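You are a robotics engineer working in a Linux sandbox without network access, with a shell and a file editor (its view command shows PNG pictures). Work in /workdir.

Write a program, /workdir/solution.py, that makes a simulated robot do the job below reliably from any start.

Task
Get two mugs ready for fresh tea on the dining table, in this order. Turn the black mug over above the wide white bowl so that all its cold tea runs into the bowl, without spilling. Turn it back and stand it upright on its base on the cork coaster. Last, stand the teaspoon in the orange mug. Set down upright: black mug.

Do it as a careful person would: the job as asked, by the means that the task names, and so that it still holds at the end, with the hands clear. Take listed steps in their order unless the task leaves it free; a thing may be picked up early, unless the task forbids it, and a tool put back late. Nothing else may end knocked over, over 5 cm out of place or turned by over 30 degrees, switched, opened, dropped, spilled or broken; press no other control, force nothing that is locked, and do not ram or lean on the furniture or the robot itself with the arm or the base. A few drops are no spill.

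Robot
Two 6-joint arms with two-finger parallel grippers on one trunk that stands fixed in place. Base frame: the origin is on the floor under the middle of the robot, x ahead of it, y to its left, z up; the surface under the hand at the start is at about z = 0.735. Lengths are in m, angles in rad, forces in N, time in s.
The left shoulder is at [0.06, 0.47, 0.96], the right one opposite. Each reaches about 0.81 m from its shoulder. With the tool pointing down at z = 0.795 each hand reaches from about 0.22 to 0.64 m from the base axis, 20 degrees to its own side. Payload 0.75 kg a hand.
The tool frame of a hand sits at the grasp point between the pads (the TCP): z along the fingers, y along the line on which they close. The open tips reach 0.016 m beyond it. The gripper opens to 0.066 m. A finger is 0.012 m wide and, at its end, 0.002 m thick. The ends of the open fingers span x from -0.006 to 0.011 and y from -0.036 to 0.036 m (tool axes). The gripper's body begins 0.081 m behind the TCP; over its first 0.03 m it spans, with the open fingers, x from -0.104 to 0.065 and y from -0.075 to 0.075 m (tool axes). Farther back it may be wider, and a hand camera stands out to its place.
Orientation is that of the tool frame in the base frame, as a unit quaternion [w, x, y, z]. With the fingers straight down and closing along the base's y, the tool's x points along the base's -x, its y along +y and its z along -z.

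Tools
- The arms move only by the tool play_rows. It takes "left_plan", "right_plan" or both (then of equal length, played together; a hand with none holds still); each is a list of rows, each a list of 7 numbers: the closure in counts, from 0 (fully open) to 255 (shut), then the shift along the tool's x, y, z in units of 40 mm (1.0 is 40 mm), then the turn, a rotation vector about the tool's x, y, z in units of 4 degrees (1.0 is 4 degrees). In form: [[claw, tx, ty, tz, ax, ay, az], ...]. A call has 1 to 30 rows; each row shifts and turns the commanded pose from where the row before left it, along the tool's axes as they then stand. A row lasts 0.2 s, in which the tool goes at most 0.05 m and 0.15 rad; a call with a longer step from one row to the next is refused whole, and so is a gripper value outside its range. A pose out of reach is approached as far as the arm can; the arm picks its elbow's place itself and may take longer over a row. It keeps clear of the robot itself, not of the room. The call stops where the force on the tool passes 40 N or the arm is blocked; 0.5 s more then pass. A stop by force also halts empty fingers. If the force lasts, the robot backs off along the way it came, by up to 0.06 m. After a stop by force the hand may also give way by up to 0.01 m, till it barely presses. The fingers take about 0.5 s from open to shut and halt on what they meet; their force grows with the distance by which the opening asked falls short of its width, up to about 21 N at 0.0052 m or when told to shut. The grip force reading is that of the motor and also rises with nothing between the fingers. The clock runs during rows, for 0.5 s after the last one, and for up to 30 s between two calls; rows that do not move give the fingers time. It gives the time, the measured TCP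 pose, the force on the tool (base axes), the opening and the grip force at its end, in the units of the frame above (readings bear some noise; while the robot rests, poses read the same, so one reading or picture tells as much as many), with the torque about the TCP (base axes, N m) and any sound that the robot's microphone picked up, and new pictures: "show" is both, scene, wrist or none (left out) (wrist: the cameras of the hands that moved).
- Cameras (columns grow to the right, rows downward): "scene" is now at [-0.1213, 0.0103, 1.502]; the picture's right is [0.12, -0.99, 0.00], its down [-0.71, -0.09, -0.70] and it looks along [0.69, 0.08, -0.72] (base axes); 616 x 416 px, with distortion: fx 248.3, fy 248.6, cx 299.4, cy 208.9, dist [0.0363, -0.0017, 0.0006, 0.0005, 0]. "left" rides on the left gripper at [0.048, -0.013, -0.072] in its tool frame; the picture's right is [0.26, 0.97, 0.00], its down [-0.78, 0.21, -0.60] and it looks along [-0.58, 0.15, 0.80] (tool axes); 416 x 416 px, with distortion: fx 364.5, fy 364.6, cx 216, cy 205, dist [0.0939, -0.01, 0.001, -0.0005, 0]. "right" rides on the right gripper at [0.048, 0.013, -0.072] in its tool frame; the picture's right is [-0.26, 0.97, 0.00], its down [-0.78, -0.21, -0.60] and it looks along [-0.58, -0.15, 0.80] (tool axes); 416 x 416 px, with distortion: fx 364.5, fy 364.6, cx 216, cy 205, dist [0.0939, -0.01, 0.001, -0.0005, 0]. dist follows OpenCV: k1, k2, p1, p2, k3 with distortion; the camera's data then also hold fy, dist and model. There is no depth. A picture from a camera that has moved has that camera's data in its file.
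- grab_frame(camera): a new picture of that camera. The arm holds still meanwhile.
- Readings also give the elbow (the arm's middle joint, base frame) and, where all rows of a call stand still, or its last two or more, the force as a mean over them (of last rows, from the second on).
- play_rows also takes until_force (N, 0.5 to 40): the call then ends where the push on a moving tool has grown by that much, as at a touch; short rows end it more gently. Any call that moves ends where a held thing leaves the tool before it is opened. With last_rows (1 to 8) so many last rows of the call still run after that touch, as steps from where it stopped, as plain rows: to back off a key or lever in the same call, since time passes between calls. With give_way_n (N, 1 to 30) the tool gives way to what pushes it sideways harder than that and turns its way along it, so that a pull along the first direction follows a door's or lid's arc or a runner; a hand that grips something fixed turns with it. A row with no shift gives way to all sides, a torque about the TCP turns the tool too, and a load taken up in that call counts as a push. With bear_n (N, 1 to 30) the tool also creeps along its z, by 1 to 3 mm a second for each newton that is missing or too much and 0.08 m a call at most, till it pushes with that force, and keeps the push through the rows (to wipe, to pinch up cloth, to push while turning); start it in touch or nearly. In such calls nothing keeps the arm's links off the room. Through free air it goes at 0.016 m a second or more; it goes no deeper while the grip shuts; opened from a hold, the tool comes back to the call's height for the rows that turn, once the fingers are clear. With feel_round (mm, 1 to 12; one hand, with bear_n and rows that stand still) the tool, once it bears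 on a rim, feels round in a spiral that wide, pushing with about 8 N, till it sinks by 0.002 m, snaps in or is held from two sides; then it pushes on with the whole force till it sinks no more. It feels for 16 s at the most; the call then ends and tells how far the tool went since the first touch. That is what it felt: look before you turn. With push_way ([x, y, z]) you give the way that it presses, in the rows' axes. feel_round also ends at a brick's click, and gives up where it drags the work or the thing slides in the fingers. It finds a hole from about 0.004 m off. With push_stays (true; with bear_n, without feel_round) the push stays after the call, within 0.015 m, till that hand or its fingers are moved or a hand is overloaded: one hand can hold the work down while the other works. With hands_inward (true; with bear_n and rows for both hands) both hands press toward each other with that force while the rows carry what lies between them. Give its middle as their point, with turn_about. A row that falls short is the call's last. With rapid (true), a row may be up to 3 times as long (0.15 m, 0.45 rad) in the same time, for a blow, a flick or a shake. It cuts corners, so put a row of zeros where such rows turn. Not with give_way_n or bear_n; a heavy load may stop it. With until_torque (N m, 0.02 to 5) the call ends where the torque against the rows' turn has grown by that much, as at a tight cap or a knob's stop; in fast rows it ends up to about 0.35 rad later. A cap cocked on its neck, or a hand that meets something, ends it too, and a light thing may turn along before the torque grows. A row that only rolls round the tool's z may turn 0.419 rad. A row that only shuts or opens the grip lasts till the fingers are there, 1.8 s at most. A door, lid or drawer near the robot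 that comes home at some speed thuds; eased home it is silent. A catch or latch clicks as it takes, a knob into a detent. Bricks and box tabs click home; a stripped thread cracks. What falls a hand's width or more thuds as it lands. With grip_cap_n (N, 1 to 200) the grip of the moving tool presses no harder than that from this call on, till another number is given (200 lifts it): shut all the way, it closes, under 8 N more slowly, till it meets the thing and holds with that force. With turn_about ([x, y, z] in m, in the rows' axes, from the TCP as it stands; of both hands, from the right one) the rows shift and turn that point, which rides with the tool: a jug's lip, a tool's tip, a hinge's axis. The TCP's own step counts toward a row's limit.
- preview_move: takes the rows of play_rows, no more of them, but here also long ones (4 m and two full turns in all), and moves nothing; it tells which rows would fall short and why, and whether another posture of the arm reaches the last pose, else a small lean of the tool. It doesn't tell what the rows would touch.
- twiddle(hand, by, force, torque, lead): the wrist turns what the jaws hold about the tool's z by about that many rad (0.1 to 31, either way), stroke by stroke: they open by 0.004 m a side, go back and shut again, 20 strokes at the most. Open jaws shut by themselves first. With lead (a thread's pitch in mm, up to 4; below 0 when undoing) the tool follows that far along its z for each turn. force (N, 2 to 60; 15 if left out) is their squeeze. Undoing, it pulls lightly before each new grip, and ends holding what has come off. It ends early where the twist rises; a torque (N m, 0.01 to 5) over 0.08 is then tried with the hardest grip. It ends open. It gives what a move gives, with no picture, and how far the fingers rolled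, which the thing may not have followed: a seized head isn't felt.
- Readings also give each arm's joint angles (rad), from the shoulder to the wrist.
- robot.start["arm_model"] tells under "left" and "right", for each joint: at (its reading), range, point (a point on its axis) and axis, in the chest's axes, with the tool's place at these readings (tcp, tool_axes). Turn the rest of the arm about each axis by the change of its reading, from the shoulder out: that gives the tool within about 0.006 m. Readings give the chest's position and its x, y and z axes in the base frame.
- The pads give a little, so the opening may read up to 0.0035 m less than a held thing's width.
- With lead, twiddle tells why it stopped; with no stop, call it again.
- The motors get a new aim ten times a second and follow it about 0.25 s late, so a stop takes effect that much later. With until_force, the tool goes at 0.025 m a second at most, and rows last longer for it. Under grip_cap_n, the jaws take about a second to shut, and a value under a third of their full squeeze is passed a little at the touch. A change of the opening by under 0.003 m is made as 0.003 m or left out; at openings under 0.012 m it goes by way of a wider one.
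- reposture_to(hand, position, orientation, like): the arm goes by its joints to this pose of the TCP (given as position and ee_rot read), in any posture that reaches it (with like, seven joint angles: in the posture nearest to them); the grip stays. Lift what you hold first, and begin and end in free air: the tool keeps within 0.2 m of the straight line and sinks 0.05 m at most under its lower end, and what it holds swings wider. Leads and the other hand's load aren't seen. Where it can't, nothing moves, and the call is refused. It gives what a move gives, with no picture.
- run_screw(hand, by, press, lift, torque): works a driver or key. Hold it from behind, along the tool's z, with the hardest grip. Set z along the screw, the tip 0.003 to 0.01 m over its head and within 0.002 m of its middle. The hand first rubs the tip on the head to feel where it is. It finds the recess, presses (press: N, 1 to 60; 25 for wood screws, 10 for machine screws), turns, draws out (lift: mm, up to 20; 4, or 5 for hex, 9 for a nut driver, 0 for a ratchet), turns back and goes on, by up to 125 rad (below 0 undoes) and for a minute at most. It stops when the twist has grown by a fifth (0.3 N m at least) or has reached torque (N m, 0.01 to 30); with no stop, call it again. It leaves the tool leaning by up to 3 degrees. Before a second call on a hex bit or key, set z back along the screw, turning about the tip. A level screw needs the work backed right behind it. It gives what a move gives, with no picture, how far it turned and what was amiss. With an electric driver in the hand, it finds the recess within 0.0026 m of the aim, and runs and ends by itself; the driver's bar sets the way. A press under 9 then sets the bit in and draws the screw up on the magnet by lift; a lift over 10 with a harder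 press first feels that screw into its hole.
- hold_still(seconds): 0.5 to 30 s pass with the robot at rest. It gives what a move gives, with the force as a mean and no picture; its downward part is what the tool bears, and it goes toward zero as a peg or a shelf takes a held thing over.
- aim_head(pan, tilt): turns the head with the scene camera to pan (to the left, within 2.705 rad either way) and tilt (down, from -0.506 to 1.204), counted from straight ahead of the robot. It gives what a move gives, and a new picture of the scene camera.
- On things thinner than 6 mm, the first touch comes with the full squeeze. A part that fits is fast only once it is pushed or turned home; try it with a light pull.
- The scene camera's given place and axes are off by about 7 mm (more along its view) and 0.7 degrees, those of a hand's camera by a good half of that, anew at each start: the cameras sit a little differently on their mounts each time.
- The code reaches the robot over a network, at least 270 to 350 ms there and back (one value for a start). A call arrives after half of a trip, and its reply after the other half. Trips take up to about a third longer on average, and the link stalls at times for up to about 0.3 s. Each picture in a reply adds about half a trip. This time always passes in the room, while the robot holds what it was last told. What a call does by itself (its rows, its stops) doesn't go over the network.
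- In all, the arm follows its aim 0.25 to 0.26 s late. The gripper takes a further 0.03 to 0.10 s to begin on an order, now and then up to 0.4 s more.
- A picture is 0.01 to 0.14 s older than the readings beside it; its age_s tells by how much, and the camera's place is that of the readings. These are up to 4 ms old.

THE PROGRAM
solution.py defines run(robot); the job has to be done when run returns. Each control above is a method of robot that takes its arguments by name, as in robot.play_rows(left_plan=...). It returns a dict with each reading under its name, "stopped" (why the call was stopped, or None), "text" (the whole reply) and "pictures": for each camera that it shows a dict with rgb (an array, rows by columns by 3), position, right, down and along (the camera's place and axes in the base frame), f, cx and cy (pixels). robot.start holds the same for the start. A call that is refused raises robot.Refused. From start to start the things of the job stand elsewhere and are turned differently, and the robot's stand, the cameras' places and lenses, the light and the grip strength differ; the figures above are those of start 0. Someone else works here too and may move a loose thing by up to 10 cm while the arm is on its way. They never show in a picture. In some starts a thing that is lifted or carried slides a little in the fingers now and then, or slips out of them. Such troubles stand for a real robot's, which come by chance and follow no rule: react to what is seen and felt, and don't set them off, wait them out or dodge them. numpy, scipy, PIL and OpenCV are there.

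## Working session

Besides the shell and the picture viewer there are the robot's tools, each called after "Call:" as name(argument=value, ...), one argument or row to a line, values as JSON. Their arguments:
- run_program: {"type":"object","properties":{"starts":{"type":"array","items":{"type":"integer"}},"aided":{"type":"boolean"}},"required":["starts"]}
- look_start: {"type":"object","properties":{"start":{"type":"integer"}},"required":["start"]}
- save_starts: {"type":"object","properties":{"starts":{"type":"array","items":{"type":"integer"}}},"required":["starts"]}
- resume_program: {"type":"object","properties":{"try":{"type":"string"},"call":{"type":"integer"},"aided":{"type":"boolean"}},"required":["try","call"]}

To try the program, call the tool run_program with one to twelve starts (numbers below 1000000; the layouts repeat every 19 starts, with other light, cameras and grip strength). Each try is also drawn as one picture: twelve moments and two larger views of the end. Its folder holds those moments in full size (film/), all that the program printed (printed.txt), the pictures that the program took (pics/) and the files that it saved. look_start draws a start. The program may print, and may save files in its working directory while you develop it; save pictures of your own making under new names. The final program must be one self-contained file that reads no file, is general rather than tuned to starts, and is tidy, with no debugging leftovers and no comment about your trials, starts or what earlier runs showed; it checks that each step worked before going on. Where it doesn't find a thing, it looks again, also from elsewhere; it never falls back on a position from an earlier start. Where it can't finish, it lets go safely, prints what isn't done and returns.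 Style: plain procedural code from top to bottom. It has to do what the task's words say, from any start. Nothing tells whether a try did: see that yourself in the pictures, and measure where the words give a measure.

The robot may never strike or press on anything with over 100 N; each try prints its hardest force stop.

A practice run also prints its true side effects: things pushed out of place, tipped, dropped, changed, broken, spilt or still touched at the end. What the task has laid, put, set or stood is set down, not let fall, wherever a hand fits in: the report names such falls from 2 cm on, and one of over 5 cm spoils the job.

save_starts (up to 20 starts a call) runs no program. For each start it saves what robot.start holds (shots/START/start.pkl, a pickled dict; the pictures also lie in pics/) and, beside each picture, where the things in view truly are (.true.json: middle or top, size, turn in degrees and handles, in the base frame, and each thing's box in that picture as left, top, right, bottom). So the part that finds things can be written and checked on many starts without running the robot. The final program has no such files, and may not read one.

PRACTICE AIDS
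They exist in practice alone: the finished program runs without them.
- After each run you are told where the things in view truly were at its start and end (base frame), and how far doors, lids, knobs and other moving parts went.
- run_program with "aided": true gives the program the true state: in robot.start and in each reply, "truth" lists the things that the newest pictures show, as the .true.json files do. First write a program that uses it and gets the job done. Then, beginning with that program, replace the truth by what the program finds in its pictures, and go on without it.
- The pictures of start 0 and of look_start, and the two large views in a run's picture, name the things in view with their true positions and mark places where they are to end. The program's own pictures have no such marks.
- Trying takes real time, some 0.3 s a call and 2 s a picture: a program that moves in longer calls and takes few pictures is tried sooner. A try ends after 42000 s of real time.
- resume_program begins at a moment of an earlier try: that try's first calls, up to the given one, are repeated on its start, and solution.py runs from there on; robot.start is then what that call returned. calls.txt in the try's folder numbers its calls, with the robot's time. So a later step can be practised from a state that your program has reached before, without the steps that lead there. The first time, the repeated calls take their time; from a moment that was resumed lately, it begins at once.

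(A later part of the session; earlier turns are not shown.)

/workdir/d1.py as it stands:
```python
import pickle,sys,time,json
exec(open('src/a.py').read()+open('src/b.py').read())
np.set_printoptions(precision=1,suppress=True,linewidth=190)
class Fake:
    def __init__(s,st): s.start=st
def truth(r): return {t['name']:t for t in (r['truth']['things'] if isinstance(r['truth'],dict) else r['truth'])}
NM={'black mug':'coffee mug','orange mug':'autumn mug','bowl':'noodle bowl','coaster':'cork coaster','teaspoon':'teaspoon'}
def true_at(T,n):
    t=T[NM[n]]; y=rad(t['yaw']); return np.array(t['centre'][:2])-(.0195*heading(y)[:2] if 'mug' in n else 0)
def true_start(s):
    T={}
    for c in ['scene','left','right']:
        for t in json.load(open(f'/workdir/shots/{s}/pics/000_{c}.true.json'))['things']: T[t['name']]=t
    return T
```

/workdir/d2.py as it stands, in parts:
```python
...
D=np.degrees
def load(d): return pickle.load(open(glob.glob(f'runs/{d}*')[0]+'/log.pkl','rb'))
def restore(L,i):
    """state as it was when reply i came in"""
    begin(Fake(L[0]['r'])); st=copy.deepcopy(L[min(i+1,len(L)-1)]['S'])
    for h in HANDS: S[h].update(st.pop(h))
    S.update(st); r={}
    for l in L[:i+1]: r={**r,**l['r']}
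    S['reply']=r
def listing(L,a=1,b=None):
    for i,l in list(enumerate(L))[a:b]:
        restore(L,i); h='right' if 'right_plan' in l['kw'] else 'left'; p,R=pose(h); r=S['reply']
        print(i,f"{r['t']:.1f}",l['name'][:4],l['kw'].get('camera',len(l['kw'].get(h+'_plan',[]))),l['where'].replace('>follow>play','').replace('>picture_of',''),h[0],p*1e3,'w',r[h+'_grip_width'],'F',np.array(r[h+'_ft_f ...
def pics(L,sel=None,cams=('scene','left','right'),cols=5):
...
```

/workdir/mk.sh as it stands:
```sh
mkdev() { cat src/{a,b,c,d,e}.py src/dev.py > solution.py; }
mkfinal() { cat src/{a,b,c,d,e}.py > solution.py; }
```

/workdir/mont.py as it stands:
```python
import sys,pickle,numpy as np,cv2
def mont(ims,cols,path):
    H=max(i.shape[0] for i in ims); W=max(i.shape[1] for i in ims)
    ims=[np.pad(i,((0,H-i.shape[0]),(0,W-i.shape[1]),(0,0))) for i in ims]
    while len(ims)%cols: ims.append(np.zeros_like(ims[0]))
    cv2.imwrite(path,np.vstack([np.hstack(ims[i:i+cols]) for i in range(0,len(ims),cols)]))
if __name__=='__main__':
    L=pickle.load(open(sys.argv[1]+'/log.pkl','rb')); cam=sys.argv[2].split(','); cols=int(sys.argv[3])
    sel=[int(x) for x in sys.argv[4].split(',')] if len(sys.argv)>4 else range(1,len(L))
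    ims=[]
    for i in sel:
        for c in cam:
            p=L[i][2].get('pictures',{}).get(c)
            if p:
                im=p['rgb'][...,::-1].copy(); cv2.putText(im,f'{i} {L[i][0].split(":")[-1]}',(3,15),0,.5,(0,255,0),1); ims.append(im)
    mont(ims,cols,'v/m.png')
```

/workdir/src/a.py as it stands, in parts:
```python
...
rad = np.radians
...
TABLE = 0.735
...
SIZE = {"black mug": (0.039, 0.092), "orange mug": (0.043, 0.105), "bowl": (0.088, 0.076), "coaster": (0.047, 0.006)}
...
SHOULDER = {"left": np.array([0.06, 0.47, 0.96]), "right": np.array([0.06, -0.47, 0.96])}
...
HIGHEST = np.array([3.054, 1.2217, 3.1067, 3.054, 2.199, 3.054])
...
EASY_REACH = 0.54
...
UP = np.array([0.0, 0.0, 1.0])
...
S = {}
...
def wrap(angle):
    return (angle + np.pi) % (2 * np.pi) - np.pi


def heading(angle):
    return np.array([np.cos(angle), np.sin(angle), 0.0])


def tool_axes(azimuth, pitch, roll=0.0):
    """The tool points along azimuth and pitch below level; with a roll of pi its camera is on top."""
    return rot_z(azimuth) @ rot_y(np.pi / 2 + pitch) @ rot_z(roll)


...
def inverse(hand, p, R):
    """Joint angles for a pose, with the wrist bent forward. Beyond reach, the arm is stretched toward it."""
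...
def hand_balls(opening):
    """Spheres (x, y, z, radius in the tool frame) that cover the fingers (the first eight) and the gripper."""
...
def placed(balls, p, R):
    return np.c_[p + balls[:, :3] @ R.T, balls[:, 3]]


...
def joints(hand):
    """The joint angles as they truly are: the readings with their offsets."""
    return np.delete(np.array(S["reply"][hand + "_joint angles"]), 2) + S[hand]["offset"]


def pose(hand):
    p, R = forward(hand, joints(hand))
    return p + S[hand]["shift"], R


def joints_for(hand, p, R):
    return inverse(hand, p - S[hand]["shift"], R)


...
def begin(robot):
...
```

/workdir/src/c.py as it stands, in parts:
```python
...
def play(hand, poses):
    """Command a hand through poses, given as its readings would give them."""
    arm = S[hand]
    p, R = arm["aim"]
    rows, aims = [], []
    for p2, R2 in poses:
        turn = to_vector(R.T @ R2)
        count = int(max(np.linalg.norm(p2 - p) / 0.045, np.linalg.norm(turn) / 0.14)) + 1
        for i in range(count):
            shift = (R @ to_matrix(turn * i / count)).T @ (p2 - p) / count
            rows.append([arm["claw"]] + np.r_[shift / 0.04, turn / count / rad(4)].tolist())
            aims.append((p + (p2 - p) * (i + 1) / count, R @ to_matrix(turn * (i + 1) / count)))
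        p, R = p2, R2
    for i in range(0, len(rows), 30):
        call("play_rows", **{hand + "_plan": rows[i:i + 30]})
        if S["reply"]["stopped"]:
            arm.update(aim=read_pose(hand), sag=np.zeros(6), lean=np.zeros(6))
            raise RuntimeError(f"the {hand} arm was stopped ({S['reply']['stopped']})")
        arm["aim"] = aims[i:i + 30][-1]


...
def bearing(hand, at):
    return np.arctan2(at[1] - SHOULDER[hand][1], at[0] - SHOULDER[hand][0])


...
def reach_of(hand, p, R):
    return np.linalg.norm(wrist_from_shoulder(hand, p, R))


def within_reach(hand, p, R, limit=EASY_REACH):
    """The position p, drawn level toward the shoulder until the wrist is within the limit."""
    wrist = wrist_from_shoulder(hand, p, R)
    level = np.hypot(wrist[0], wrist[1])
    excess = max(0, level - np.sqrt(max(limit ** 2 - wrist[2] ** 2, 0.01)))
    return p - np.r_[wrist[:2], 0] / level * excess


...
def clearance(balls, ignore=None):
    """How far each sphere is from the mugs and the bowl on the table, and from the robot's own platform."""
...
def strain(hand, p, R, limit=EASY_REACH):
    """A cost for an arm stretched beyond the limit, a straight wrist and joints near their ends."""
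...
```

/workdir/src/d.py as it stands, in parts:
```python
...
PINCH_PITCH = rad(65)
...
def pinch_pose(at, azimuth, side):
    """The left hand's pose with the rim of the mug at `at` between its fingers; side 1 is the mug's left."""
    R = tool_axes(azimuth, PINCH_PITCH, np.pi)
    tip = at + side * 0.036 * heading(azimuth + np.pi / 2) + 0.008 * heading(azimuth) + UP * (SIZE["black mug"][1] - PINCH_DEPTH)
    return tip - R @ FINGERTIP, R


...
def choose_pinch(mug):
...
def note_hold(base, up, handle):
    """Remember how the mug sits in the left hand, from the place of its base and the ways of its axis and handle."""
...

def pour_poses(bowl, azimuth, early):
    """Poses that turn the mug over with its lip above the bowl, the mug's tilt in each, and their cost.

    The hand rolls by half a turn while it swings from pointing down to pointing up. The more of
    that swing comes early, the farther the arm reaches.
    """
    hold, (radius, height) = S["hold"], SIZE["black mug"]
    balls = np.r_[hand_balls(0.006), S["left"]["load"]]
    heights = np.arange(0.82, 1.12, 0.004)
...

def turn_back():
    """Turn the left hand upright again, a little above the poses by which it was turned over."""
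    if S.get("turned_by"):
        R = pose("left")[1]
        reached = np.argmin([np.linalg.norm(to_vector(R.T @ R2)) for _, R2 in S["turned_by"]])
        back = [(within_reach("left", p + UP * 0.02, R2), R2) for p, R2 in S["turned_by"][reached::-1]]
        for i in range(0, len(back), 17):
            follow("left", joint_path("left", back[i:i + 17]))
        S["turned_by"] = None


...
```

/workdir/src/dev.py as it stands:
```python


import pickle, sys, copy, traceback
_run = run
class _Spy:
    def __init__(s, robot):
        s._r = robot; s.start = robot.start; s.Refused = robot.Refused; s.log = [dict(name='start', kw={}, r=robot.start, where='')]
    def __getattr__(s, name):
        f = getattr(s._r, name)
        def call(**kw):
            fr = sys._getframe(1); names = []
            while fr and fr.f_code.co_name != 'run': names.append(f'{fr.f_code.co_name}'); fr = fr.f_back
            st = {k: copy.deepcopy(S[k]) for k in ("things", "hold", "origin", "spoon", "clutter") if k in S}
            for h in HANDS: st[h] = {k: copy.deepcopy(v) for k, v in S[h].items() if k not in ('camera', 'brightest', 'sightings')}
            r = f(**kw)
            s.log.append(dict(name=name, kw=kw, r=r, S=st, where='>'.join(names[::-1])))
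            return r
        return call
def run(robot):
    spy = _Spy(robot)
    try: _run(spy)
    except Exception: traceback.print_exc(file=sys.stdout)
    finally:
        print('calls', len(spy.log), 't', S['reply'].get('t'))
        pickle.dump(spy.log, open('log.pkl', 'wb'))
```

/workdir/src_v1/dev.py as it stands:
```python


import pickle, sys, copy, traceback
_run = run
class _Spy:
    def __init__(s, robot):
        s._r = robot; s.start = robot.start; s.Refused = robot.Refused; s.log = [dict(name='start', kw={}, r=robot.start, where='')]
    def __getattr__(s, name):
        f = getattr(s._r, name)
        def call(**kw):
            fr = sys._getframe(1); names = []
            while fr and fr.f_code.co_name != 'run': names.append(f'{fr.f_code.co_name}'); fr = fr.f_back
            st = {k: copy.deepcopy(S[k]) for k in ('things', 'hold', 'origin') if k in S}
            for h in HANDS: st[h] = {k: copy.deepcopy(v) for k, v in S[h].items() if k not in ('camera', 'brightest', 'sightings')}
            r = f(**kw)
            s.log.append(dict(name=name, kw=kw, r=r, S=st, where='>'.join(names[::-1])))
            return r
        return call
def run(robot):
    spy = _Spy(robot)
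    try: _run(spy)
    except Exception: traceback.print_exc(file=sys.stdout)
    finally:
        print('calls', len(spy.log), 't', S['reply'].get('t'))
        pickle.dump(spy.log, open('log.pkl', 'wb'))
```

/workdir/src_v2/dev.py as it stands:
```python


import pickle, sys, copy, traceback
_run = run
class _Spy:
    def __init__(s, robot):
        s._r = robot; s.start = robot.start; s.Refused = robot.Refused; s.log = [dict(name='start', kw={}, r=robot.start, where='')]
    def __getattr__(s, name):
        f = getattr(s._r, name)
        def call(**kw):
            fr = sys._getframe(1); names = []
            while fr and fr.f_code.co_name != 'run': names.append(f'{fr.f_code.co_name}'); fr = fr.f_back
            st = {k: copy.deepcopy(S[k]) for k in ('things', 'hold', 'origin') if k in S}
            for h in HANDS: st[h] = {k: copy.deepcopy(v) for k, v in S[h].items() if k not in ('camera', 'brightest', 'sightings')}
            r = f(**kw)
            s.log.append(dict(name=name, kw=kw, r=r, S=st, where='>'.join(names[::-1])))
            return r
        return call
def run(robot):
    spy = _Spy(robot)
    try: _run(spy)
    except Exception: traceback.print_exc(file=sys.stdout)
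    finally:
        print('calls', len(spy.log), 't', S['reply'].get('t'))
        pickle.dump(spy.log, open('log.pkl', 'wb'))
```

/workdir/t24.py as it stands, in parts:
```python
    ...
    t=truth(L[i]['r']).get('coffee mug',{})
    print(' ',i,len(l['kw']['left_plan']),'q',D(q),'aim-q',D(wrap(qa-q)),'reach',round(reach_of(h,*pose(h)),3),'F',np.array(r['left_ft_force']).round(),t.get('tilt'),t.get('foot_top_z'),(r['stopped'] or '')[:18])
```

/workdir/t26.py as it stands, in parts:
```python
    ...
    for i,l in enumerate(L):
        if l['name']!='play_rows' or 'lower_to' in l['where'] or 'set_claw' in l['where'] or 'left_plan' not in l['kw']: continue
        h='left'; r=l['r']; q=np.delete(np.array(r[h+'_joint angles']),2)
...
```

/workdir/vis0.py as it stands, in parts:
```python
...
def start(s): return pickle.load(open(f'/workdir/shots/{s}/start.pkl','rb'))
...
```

View /workdir/v/m.png

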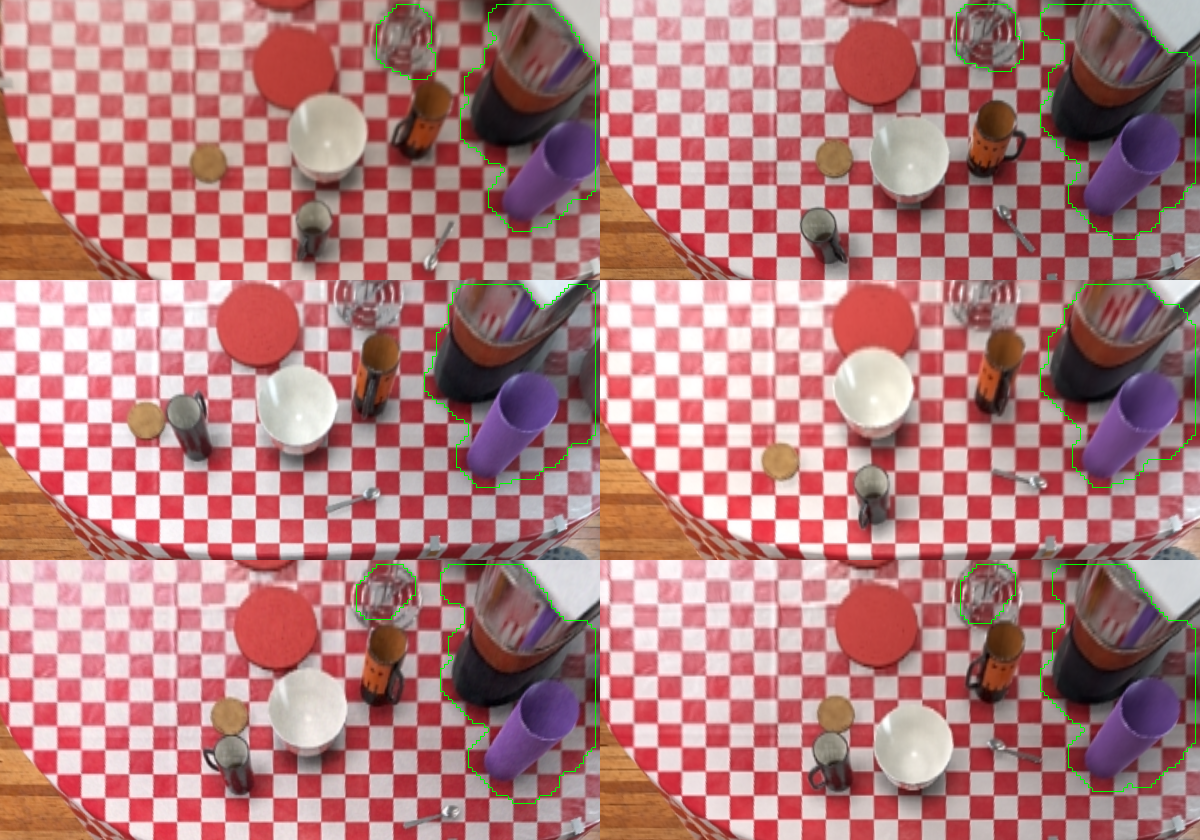

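```bash
cd /workdir; cat > t39.py <<'E'
exec(open('d2.py').read())
for s in [2,16]:
    begin(Fake(pickle.load(open(f'shots/{s}/start.pkl','rb')))); T=true_start(s); S['clutter']=np.ones((70,150))
    for n in NM: S['things'][n]=dict(at=np.r_[true_at(T,n),TABLE],angle=rad(T[NM[n]]['yaw']+(90 if n=='teaspoon' else 0)))
    mug=S['things']['black mug']; az,side=choose_pinch(mug); p,R=pinch_pose(mug['at'],az,side); base=mug['at']
    _pose=pose; pose=lambda h:(p,R); S['hold']=dict(side=side); note_hold(base,UP,heading(mug['angle'])); pose=_pose; del S['things']['black mug']
    b=S['things']['bowl']['at']; print(s,np.linalg.norm((b-SHOULDER['left'])[:2]))
    def lip(p,R):
        up=R@S['hold']['up']; d=-UP+up*up[2]; return p+R@S['hold']['base']+up*.092+.039*d/max(np.linalg.norm(d),1e-6)
    for off in (10,15,20,30):
      for e in (0,1,1.5):
        P,tl,c=pour_poses(b,bearing('left',b)-side*rad(off),e); Q=np.array([joints_for('left',*x) for x in P])
        k=[np.argmax(tl>rad(a)) for a in (30,45,55,65,75,90,110,130,150)]
        print(off,e,'c %.1f strain %.1f'%(c,max(strain('left',*x) for x in P)),'off',np.array([np.linalg.norm((lip(*P[i])-b)[:2]) for i in k]).round(3)*1e3,'z',np.array([lip(*P[i])[2] for i in k]).round(3)*1e3,'q5min %.0f q6 %.0f %.0f q4 %.0f %.0f'%(D(Q[:,4].min()),D(Q[:,5].min()),D(Q[:,5].max()),D(Q[:,3].min()),D(Q[:,3].max())))
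E
python t39.py
```

```text
2 0.7207731959500159
10 0 c 62.4 strain 30.4 off [136.  94.  72.  51.  23.   1.   8.   8.   2.] z [920. 901. 891. 881. 868. 856. 850. 885. 945.] q5min 13 q6 -173 163 q4 7 174
10 1 c 63.4 strain 30.4 off [103.  73.  55.  40.  21.   2.   8.   8.   2.] z [923. 908. 899. 890. 878. 858. 850. 885. 945.] q5min 14 q6 -173 163 q4 7 174
10 1.5 c 50.1 strain 30.4 off [89. 61. 44. 28. 17.  2.  8.  8.  2.] z [920. 910. 904. 895. 885. 861. 850. 885. 945.] q5min 15 q6 -173 163 q4 7 174
15 0 c 49.3 strain 11.8 off [142. 100.  77.  56.  27.   4.   8.   8.   1.] z [920. 901. 891. 881. 868. 856. 850. 885. 945.] q5min 19 q6 -168 156 q4 10 170
15 1 c 53.5 strain 11.8 off [110.  79.  61.  46.  26.   3.   8.   8.   1.] z [923. 908. 899. 890. 878. 858. 850. 885. 945.] q5min 20 q6 -168 156 q4 10 170
15 1.5 c 39.1 strain 11.8 off [96. 68. 51. 36. 24.  3.  8.  8.  1.] z [920. 910. 904. 895. 885. 861. 850. 885. 945.] q5min 21 q6 -168 156 q4 10 170
20 0 c 48.9 strain 3.8 off [149. 106.  83.  63.  33.  10.   8.   8.   2.] z [920. 901. 891. 881. 868. 856. 850. 887. 946.] q5min 24 q6 -164 150 q4 13 166
20 1 c 57.7 strain 3.8 off [118.  87.  69.  54.  33.   9.   8.   8.   2.] z [923. 908. 899. 890. 878. 858. 850. 887. 946.] q5min 26 q6 -164 150 q4 12 166
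20 1.5 c 42.5 strain 3.8 off [104.  77.  60.  44.  32.   9.   8.   8.   2.] z [920. 910. 904. 895. 885. 861. 850. 887. 946.] q5min 26 q6 -164 150 q4 12 166
30 0 c 73.2 strain 3.8 off [162. 120.  98.  78.  49.  26.   5.   3.  14.] z [919. 901. 891. 881. 868. 856. 850. 891. 944.] q5min 35 q6 -155 137 q4 17 158
30 1 c 96.6 strain 3.8 off [135. 105.  88.  72.  51.  26.   5.   3.  14.] z [923. 908. 899. 890. 878. 858. 850. 891. 944.] q5min 36 q6 -155 138 q4 17 158
30 1.5 c 81.8 strain 3.8 off [122.  96.  80.  65.  51.  27.   5.   3.  14.] z [920. 910. 904. 895. 885. 861. 850. 891. 944.] q5min 37 q6 -155 138 q4 17 158
16 0.6888671860380635
10 0 c 39.9 strain 30.6 off [104.  62.  40.  19.   8.   8.   8.   8.  12.] z [920. 901. 891. 880. 864. 851. 850. 881. 934.] q5min 13 q6 -173 162 q4 7 174
10 1 c 37.4 strain 30.6 off [71. 40. 22.  7.  8.  8.  8.  8. 12.] z [923. 904. 891. 880. 865. 849. 850. 881. 934.] q5min 15 q6 -173 162 q4 7 174
10 1.5 c 33.7 strain 30.6 off [58. 29. 11.  4.  8.  8.  8.  8. 12.] z [919. 903. 891. 877. 866. 848. 850. 881. 934.] q5min 15 q6 -173 162 q4 7 174
15 0 c 23.6 strain 11.7 off [110.  68.  46.  24.   5.   8.   8.   8.  12.] z [920. 901. 891. 880. 864. 851. 850. 881. 934.] q5min 19 q6 -168 156 q4 10 170
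15 1 c 21.7 strain 11.7 off [78. 47. 29. 13.  7.  8.  8.  8. 12.] z [923. 904. 891. 880. 865. 849. 850. 881. 934.] q5min 20 q6 -168 156 q4 10 170
15 1.5 c 16.3 strain 11.7 off [65. 36. 18.  3.  8.  8.  8.  8. 12.] z [919. 903. 891. 877. 866. 848. 850. 881. 934.] q5min 21 q6 -168 156 q4 10 170
20 0 c 19.2 strain 3.8 off [117.  74.  52.  30.   1.   8.   8.   8.  12.] z [920. 901. 891. 880. 864. 851. 850. 881. 935.] q5min 25 q6 -164 150 q4 13 166
20 1 c 18.6 strain 3.8 off [86. 55. 36. 21.  1.  8.  8.  8. 12.] z [923. 904. 891. 880. 865. 849. 850. 881. 935.] q5min 26 q6 -164 150 q4 13 166
20 1.5 c 11.4 strain 3.8 off [73. 45. 27. 12.  1.  8.  8.  8. 12.] z [919. 903. 891. 877. 866. 848. 850. 881. 935.] q5min 27 q6 -164 150 q4 13 166
30 0 c 30.6 strain 3.8 off [131.  89.  67.  46.  18.   6.   8.   8.  12.] z [920. 901. 891. 880. 864. 851. 850. 882. 941.] q5min 36 q6 -155 138 q4 17 158
30 1 c 36.1 strain 3.8 off [103.  73.  55.  40.  19.   5.   8.   8.  12.] z [923. 904. 891. 880. 865. 849. 850. 882. 941.] q5min 37 q6 -155 138 q4 17 158
30 1.5 c 25.8 strain 3.8 off [90. 64. 47. 32. 19.  5.  8.  8. 12.] z [919. 903. 891. 877. 866. 848. 850. 882. 941.] q5min 37 q6 -155 138 q4 17 158
```

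```bash
cd /workdir; cat > t40.py <<'E'
exec(open('d2.py').read())
for r in sys.argv[1:]:
    L=load(r); print(r)
    for i,l in enumerate(L):
        if l['name']!='play_rows' or 'left_plan' not in l['kw'] or not len(l['S']['left']['load']): continue
        restore(L,i); p,R=pose('left'); q=joints('left'); qa=inverse('left',*S['left']['aim'])+S['left']['offset']; F=np.array(S['reply']['left_ft_force'])
        print(i,f"{S['reply']['t']:.0f}",l['where'].replace('>follow>play','')[:38].ljust(38),'r %.3f lev %.2f z %.3f tilt %3.0f'%(reach_of('left',p,R),np.linalg.norm((p-SHOULDER['left'])[:2]),p[2],D(np.arccos((R@S['hold']['up'])[2]))),'q23',D(q[1:3]),'cmd-q',D(wrap(qa-q))[1:3],'|F| %.0f'%np.linalg.norm(F),S['reply']['stopped'] or '')
E
python t40.py 012_start2 012_start7 012_start5
```

```text
012_start2
20 34 pick_up_mug>go_straight                r 0.510 lev 0.58 z 0.848 tilt   1 q23 [38.3 76.7] cmd-q [-2.5 -0.6] |F| 13 
21 35 pick_up_mug>go_straight                r 0.510 lev 0.59 z 0.858 tilt   0 q23 [37.5 76.6] cmd-q [-2.5 -0.4] |F| 12 
23 38 pour>carry>rise>go_straight            r 0.529 lev 0.59 z 0.936 tilt   0 q23 [32.4 69.7] cmd-q [-2.6 -0. ] |F| 12 
24 40 pour>carry                             r 0.569 lev 0.62 z 0.948 tilt   1 q23 [41.4 51.7] cmd-q [ 0.2 -0.8] |F| 30 
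25 41 pour>carry>go_straight                 r 0.576 lev 0.63 z 0.944 tilt   0 q23 [44.  47.6] cmd-q [ 0.4 -1.2] |F| 32 
27 44 pour                                   r 0.577 lev 0.70 z 0.947 tilt  27 q23 [48.7 46.9] cmd-q [-0.2  0.6] |F| 6 
29 48 pour                                   r 0.573 lev 0.74 z 0.950 tilt  53 q23 [52.3 49.2] cmd-q [-0.3  0.3] |F| 2 
31 52 pour                                   r 0.562 lev 0.75 z 0.937 tilt  82 q23 [55.6 55.1] cmd-q [-2.7  0.2] |F| 29 
33 58 pour                                   r 0.529 lev 0.71 z 0.929 tilt 113 q23 [56.3 69.9] cmd-q [-0.   0.5] |F| 3 
34 60 pour                                   r 0.528 lev 0.68 z 0.974 tilt 144 q23 [59.3 70. ] cmd-q [-0.8 -0.6] |F| 15 
35 62 pour                                   r 0.544 lev 0.67 z 1.023 tilt 163 q23 [61.7 63.6] cmd-q [0.3 0.1] |F| 5 
37 68 pour                                   r 0.526 lev 0.71 z 0.925 tilt 111 q23 [55.6 70.8] cmd-q [-3.  -0.7] |F| 12 
38 72 pour                                   r 0.578 lev 0.74 z 0.950 tilt  51 q23 [53.1 46.5] cmd-q [-5.  -0.3] |F| 24 
39 74 pour                                   r 0.577 lev 0.73 z 0.947 tilt  50 q23 [53.1 46.6] cmd-q [-4.9 -0.4] |F| 3 stopped in row 2 (left hand): the force on the tool passed its limit at 40 N (the readings are from after the stop); the commanded pose is now the measured one
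012_start7
14 29 pick_up_mug>go_straight                r 0.390 lev 0.44 z 0.847 tilt   1 q23 [ 19.2 111.3] cmd-q [-1.9 -0.3] |F| 13 
16 32 pour>carry>rise>go_straight            r 0.412 lev 0.44 z 0.935 tilt   1 q23 [  9.8 105.6] cmd-q [-1.6 -0.8] |F| 13 
17 34 pour>carry                             r 0.571 lev 0.61 z 0.939 tilt   0 q23 [43.  50.6] cmd-q [ 0.2 -0.5] |F| 29 
18 35 pour>carry>go_straight                 r 0.575 lev 0.62 z 0.940 tilt   0 q23 [44.5 47.8] cmd-q [ 0.1 -0.4] |F| 29 
20 39 pour                                   r 0.578 lev 0.66 z 0.948 tilt  27 q23 [46.6 46.5] cmd-q [-0.4  0.5] |F| 16 
22 43 pour                                   r 0.557 lev 0.67 z 0.911 tilt  43 q23 [46.9 57.7] cmd-q [ -0.7 -10.7] |F| 22 stopped in row 11 (left hand): the force on the tool passed its limit at 40 N (the readings are from after the stop); the commanded pose is now the measured one
012_start5
14 31 pick_up_mug>go_straight                r 0.452 lev 0.52 z 0.845 tilt   2 q23 [28.7 95. ] cmd-q [-2.3 -0.4] |F| 14 
15 33 pick_up_mug>go_straight                r 0.451 lev 0.53 z 0.857 tilt   1 q23 [27.5 95.2] cmd-q [-2.   0.2] |F| 20 
17 35 pour>carry>rise>go_straight            r 0.469 lev 0.52 z 0.932 tilt   0 q23 [20.9 90. ] cmd-q [-2.  -0.8] |F| 13 
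18 38 pour>carry                             r 0.569 lev 0.63 z 0.943 tilt   0 q23 [42.1 51.5] cmd-q [ 0.5 -1.4] |F| 30 
19 39 pour>carry>go_straight                 r 0.574 lev 0.63 z 0.939 tilt   0 q23 [44.2 48.4] cmd-q [ 0.6 -1.9] |F| 31 
21 42 pour                                   r 0.578 lev 0.70 z 0.946 tilt  27 q23 [49.1 46.4] cmd-q [-0.3 -0.2] |F| 14 
23 47 pour                                   r 0.573 lev 0.73 z 0.948 tilt  50 q23 [51.9 49.1] cmd-q [-0.4  0.3] |F| 10 
25 50 pour                                   r 0.557 lev 0.73 z 0.925 tilt  63 q23 [52.2 57.4] cmd-q [-0.6 -8. ] |F| 19 stopped in row 7 (left hand): the force on the tool passed its limit at 40 N (the readings are from after the stop); the commanded pose is now the measured one
```

```bash
cd /workdir; python - <<'E'
s=open('src/d.py').read()
i=s.index('def pour_poses'); j=s.index('def turn_back')
s=s[:i]+'''def pour_poses(bowl, azimuth, early, reach):
    """Poses that turn the mug over with its lip above the bowl, the mug's tilt in each, and their cost.

    The hand rolls by half a turn while it swings from pointing down to pointing up. The more of that
    swing comes early, the farther the lip gets. While the tea runs, the arm may stretch to reach.
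    """
    hold, (radius, height) = S["hold"], SIZE["black mug"]
    balls = np.r_[hand_balls(0.006), S["left"]["load"]]
    heights = np.arange(0.82, 1.12, 0.004)
    axes, places, tilts, limits = [], [], [], []
    for t in np.linspace(0, 1, 49):
        pitch = np.interp(t, [0, 0.3, 0.65, 1], [PINCH_PITCH, PINCH_PITCH * (0.8 - 0.4 * early), 0, rad(-48)])
        R = tool_axes(azimuth, pitch, np.pi + hold["side"] * np.pi * t)
        up = R @ hold["up"]
        tilt = np.arccos(np.clip(up[2], -1, 1))
        limit = np.interp(tilt, rad([20, 50, 85, 115]), [EASY_REACH, reach, reach, EASY_REACH])
        lip = R @ hold["base"] + up * height + up * (radius * up[2] + 0.008) / max(np.sin(tilt), 0.6)
        p = within_reach("left", np.r_[bowl[:2] - lip[:2], 0.92], R, limit)
        trial = placed(balls, np.r_[p[:2], 0], R) + heights[:, None, None] * np.r_[UP, 0]
        gaps = np.minimum(clearance(trial), trial[..., 2] - trial[..., 3] - TABLE - 0.015).min(1)
        places.append(np.r_[bowl[:2] - lip[:2], heights[np.argmax(gaps > 0.026)]])
        axes.append(R)
        tilts.append(tilt)
        limits.append(limit)
    places = np.array(places)
    places[:, 2] = ndimage.gaussian_filter1d(ndimage.maximum_filter1d(places[:, 2], 3), 1.5, mode="nearest")

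    # The shoulder must keep off its stop, and it must not have to lift the stretched arm.
    poses, miss, shoulder = [], 0, np.inf
    for place, R, tilt, limit in list(zip(places, axes, tilts, limits))[::-1]:
        p = within_reach("left", place, R, limit)
        stretched = reach_of("left", p, R) > EASY_REACH + 0.002
        while joints_for("left", p, R)[1] > min(HIGHEST[1] - rad(8), shoulder - rad(0.2) if stretched else np.inf):
            p = within_reach("left", p + UP * 0.001, R, limit)
        shoulder = joints_for("left", p, R)[1]
        if rad(55) < tilt < rad(125):
            miss = max(miss, np.linalg.norm((p - place)[:2]))
        poses.insert(0, (p, R))
    cost = (max(0, miss - 0.02) / 0.012) ** 2 + (reach - EASY_REACH) / 0.006 + early
    return poses, np.array(tilts), cost + max(strain("left", p, R, reach) for p, R in poses)


def choose_pour(bowl):
    options = [pour_poses(bowl, bearing("left", bowl) - S["hold"]["side"] * rad(off), early, EASY_REACH + more)
               for off in (20, 25, 30, 40) for early in (0, 1) for more in (0, 0.015, 0.03)]
    return min(options, key=lambda option: option[2])[:2]


'''+s[j:]
open('src/d.py','w').write(s)
E
cat > t39.py <<'E'
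exec(open('d2.py').read())
for s in range(19):
    begin(Fake(pickle.load(open(f'shots/{s}/start.pkl','rb')))); T=true_start(s); S['clutter']=np.ones((70,150))
    for n in NM: S['things'][n]=dict(at=np.r_[true_at(T,n),TABLE],angle=rad(T[NM[n]]['yaw']+(90 if n=='teaspoon' else 0)))
    mug=S['things']['black mug']; az,side=choose_pinch(mug); p,R=pinch_pose(mug['at'],az,side); base=mug['at']
    _pose=pose; pose=lambda h:(p,R); S['hold']=dict(side=side); note_hold(base,UP,heading(mug['angle'])); pose=_pose; del S['things']['black mug']
    b=S['things']['bowl']['at']
    def lip(p,R):
        up=R@S['hold']['up']; d=-UP+up*up[2]; return p+R@S['hold']['base']+up*.092+.039*d/max(np.linalg.norm(d),1e-6)
    t0=time.time(); O=[(pour_poses(b,bearing('left',b)-side*rad(off),e,.54+m),off,e,m) for off in (20,25,30,40) for e in (0,1) for m in (0,.015,.03)]
    (P,tl,c),off,e,m=min(O,key=lambda o:o[0][2]); Q=np.array([joints_for('left',*x) for x in P]); t0=time.time()-t0
    k=[np.argmax(tl>rad(a)) for a in (45,55,65,75,90,110,130,160)]; balls=np.r_[hand_balls(0.006), S["left"]["load"]]
    print(s,'%.3f'%np.linalg.norm((b-SHOULDER['left'])[:2]),off,e,m,'c %.1f'%c,'off',np.array([np.linalg.norm((lip(*P[i])-b)[:2]) for i in k]).round(3)*1e3,'z',np.array([lip(*P[i])[2] for i in k]).round(3)*1e3,'gap %.3f t %.1f'%(min(clearance(placed(balls,*x)).min() for x in P),t0))
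    if s==2: print(D(Q[::2,1]),D(Q[::2,2]),D(tl[::2]),sep='\n')
E
python t39.py
```

```text
0 0.607 25 0 0 c 0.0 off [ 3.  8.  8.  8.  8.  8.  8. 20.] z [915. 908. 898. 882. 869. 854. 881. 955.] gap 0.026 t 0.4
1 0.607 25 0 0 c 0.0 off [ 4.  8.  8.  8.  8.  8.  8. 20.] z [920. 912. 903. 888. 871. 853. 881. 955.] gap 0.026 t 0.4
2 0.721 20 1 0.03 c 15.0 off [61. 39. 24.  3.  8.  8.  8. 22.] z [908. 899. 890. 886. 862. 850. 881. 968.] gap 0.027 t 0.5
[35.6 35.8 36.4 37.6 40.6 43.8 47.2 50.9 51.9 52.9 53.9 54.8 55.3 55.9 56.5 56.9 57.6 58.4 59.2 60.3 61.7 61.9 61.9 61.9 62. ]
[65.3 65.3 65.3 65.2 62.1 58.7 55.  51.  51.  51.  51.  51.  51.  52.9 57.7 61.2 64.4 67.  68.5 68.9 68.  66.8 67.3 68.  68.5]
[  0.    6.4  13.2  20.1  27.4  34.8  42.4  50.1  56.3  62.1  68.   74.   79.9  85.9  91.8  97.6 104.3 112.4 120.3 128.1 135.8 143.1 150.2 156.9 163. ]
3 0.646 20 0 0 c 1.6 off [32. 11.  8.  8.  8.  8.  8. 20.] z [901. 895. 889. 879. 871. 862. 881. 955.] gap 0.026 t 0.4
4 0.672 20 1 0 c 5.4 off [39. 20.  5.  8.  8.  8.  8. 20.] z [904. 891. 882. 872. 854. 850. 881. 960.] gap 0.027 t 0.5
5 0.675 20 1 0 c 5.9 off [42. 24.  8.  8.  8.  8.  8. 20.] z [908. 899. 890. 877. 858. 850. 881. 962.] gap 0.028 t 0.5
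6 0.666 20 1 0 c 4.9 off [32. 14.  1.  8.  8.  8.  8. 20.] z [904. 892. 888. 876. 854. 850. 881. 952.] gap 0.028 t 0.5
7 0.617 25 0 0 c 0.0 off [10.  8.  8.  8.  8.  8.  8. 20.] z [901. 891. 880. 864. 851. 850. 881. 955.] gap 0.026 t 0.4
8 0.662 20 1 0 c 4.9 off [29. 11.  4.  8.  8.  8.  8. 20.] z [904. 895. 890. 878. 856. 850. 881. 950.] gap 0.027 t 0.5
9 0.616 25 0 0 c 0.0 off [ 8.  8.  8.  8.  8.  8.  8. 20.] z [901. 891. 880. 864. 851. 850. 881. 955.] gap 0.026 t 0.4
10 0.684 20 1 0 c 7.5 off [50. 31. 16.  4.  8.  8.  8. 17.] z [904. 891. 880. 876. 868. 864. 882. 969.] gap 0.027 t 0.6
11 0.583 30 0 0 c 0.0 off [ 8.  8.  8.  8.  8.  8.  8. 20.] z [901. 891. 880. 865. 857. 855. 881. 955.] gap 0.026 t 0.4
12 0.680 20 1 0 c 6.7 off [47. 28. 13.  8.  8.  8.  8. 20.] z [904. 891. 880. 869. 866. 862. 881. 969.] gap 0.028 t 0.6
13 0.642 25 0 0 c 1.0 off [34. 12.  8.  8.  8.  8.  8. 20.] z [901. 891. 880. 864. 851. 850. 881. 955.] gap 0.026 t 0.4
14 0.639 25 0 0 c 0.6 off [31. 10.  8.  8.  8.  8.  8. 20.] z [901. 891. 882. 874. 870. 864. 882. 955.] gap 0.026 t 0.4
15 0.642 25 0 0 c 1.0 off [34. 13.  8.  8.  8.  8.  8. 20.] z [901. 891. 884. 878. 872. 865. 882. 955.] gap 0.026 t 0.5
16 0.689 20 1 0.015 c 8.1 off [42. 21.  7.  8.  8.  8.  8. 13.] z [904. 891. 886. 875. 849. 850. 881. 969.] gap 0.028 t 0.5
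17 0.606 25 0 0 c 0.0 off [ 1.  8.  8.  8.  8.  8.  8. 20.] z [901. 893. 886. 878. 873. 866. 882. 955.] gap 0.026 t 0.4
18 0.565 40 0 0 c 0.0 off [ 8.  8.  8.  8.  8.  8.  8. 20.] z [901. 891. 880. 864. 851. 850. 881. 955.] gap 0.026 t 0.4
```

```bash
cd /workdir; sed -i "s/fr = sys._getframe(1); names/fr = sys._getframe(2); names/" src/dev.py; . ./mk.sh; mkdev; python -m pyflakes solution.py 2>/dev/null | head
```

```text
(no output)
```

Call:
run_program(
  starts=[2,5,7,11],
  aided=true,
)

```text
start 2: the program ran to its end; ended at 181 s after 102 calls; force stops 0; side effects: none; picture: runs/014_start2/film.png
truly, at the start (base frame, m): coffee mug middle [0.324, -0.025, 0.781], turned 151.0 degrees; noodle bowl middle [0.543, -0.065, 0.773], turned -109.0 degrees; cork coaster middle [0.537, 0.224, 0.738], turned 15.0 degrees; teaspoon middle [0.332, -0.351, 0.74], turned 61.0 degrees; autumn mug middle [0.578, -0.272, 0.788], turned 116.0 degrees
truly, at the end (base frame, m): coffee mug middle [0.515, 0.214, 0.787], turned -169.0 degrees; noodle bowl middle [0.543, -0.065, 0.773], turned -109.0 degrees; cork coaster middle [0.539, 0.224, 0.738], turned 15.0 degrees; teaspoon middle [0.6, -0.299, 0.803], turned 62.0 degrees; autumn mug middle [0.578, -0.272, 0.788], turned 116.0 degrees; plastic box lid middle [0.625, -0.475, 0.988], turned 130.0 degrees; plastic tub middle [0.445, -0.56, 0.805], turned 90.0 degrees; oilcloth clip middle [0.232, -0.43, 0.723], turned 90.0 degrees
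The job is done.
calls 103 t 181.2

start 5: the program ran to its end; ended at 668 s after 325 calls; force stops 3, the hardest at 40 N; side effects: none; picture: runs/014_start5/film.png
truly, at the start (base frame, m): coffee mug middle [0.349, 0.066, 0.781], turned 157.0 degrees; noodle bowl middle [0.593, 0.056, 0.773], turned 176.0 degrees; cork coaster middle [0.485, 0.294, 0.738], turned -132.0 degrees; teaspoon middle [0.444, -0.297, 0.74], turned 163.0 degrees; autumn mug middle [0.625, -0.234, 0.788], turned -170.0 degrees
truly, at the end (base frame, m): coffee mug middle [0.463, 0.287, 0.787], turned -174.0 degrees; noodle bowl middle [0.593, 0.056, 0.773], turned 176.0 degrees; cork coaster middle [0.485, 0.294, 0.738], turned -132.0 degrees; teaspoon middle [0.507, -0.303, 0.74], turned 167.0 degrees; autumn mug middle [0.631, -0.234, 0.788], turned -171.0 degrees; oilcloth clip middle [0.282, -0.38, 0.723], turned 90.0 degrees; plastic tub middle [0.495, -0.51, 0.805], turned 90.0 degrees
Trouble: the left arm was stopped (stopped in row 3 (left hand): the held thing left the tool; the commanded pose is now the measured one)
Trouble: the left arm was stopped (stopped in row 5 (left hand): the held thing left the tool; the commanded pose is now the measured one)
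Trouble: the right arm was stopped (stopped in row 1 (right hand): the force on the tool passed its limit at 40 N (the readings are from after the stop); the commanded pose is now the measured one)
Trouble: the right arm was stopped (stopped in row 5 (right hand): the held thing left the tool; the commanded pose is now the measured one)
Trouble: the right arm was stopped (stopped in row 7 (right hand): the force on the tool passed its limit at 40 N (the readings are from after the stop); the commanded pose is now the measured one)
Trouble: the right arm was stopped (stopped in row 1 (right hand): the force on the tool passed its limit at 40 N (the readings are from after the stop); the commanded pose is now the measured one)
Trouble: the teaspoon does not stay in one place
Not done: stand the teaspoon in the orange mug
calls 326 t 667.7

start 7: the program ran to its end; ended at 182 s after 101 calls; force stops 0; side effects: none; picture: runs/014_start7/film.png
truly, at the start (base frame, m): coffee mug middle [0.311, 0.125, 0.781], turned 106.0 degrees; noodle bowl middle [0.498, 0.035, 0.773], turned 0.0 degrees; cork coaster middle [0.63, 0.262, 0.738], turned 176.0 degrees; teaspoon middle [0.353, -0.274, 0.74], turned -56.0 degrees; autumn mug middle [0.537, -0.208, 0.788], turned -164.0 degrees; plastic box lid middle [0.625, -0.425, 0.988], turned 130.0 degrees; oilcloth clip middle [0.232, -0.38, 0.723], turned 90.0 degrees
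truly, at the end (base frame, m): coffee mug middle [0.614, 0.271, 0.787], turned 146.0 degrees; noodle bowl middle [0.498, 0.035, 0.773], turned 0.0 degrees; cork coaster middle [0.631, 0.261, 0.738], turned 176.0 degrees; teaspoon middle [0.558, -0.206, 0.796], turned 42.0 degrees; autumn mug middle [0.537, -0.208, 0.788], turned -164.0 degrees; plastic box lid middle [0.625, -0.425, 0.988], turned 130.0 degrees; plastic tub middle [0.445, -0.51, 0.805], turned 90.0 degrees; oilcloth clip middle [0.232, -0.38, 0.723], turned 90.0 degrees
The job is done.
calls 102 t 181.5

start 11: the program ran to its end; ended at 192 s after 106 calls; force stops 0; side effects: none; picture: runs/014_start11/film.png
truly, at the start (base frame, m): coffee mug middle [0.399, 0.207, 0.781], turned -73.0 degrees; noodle bowl middle [0.412, 0.005, 0.773], turned 80.0 degrees; cork coaster middle [0.665, 0.261, 0.738], turned 25.0 degrees; teaspoon middle [0.395, -0.279, 0.74], turned 3.0 degrees; autumn mug middle [0.577, -0.235, 0.788], turned 24.0 degrees; plastic box lid middle [0.625, -0.425, 0.988], turned 130.0 degrees; oilcloth clip middle [0.232, -0.38, 0.723], turned 90.0 degrees
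truly, at the end (base frame, m): coffee mug middle [0.679, 0.255, 0.787], turned -28.0 degrees; noodle bowl middle [0.412, 0.005, 0.773], turned 80.0 degrees; cork coaster middle [0.665, 0.261, 0.738], turned 25.0 degrees; teaspoon middle [0.576, -0.248, 0.803], turned 74.0 degrees; autumn mug middle [0.577, -0.235, 0.788], turned 24.0 degrees; plastic tub middle [0.445, -0.51, 0.805], turned 90.0 degrees; plastic box lid middle [0.625, -0.425, 0.988], turned 130.0 degrees; oilcloth clip middle [0.232, -0.38, 0.723], turned 90.0 degrees
The job is done.
calls 107 t 191.4
```

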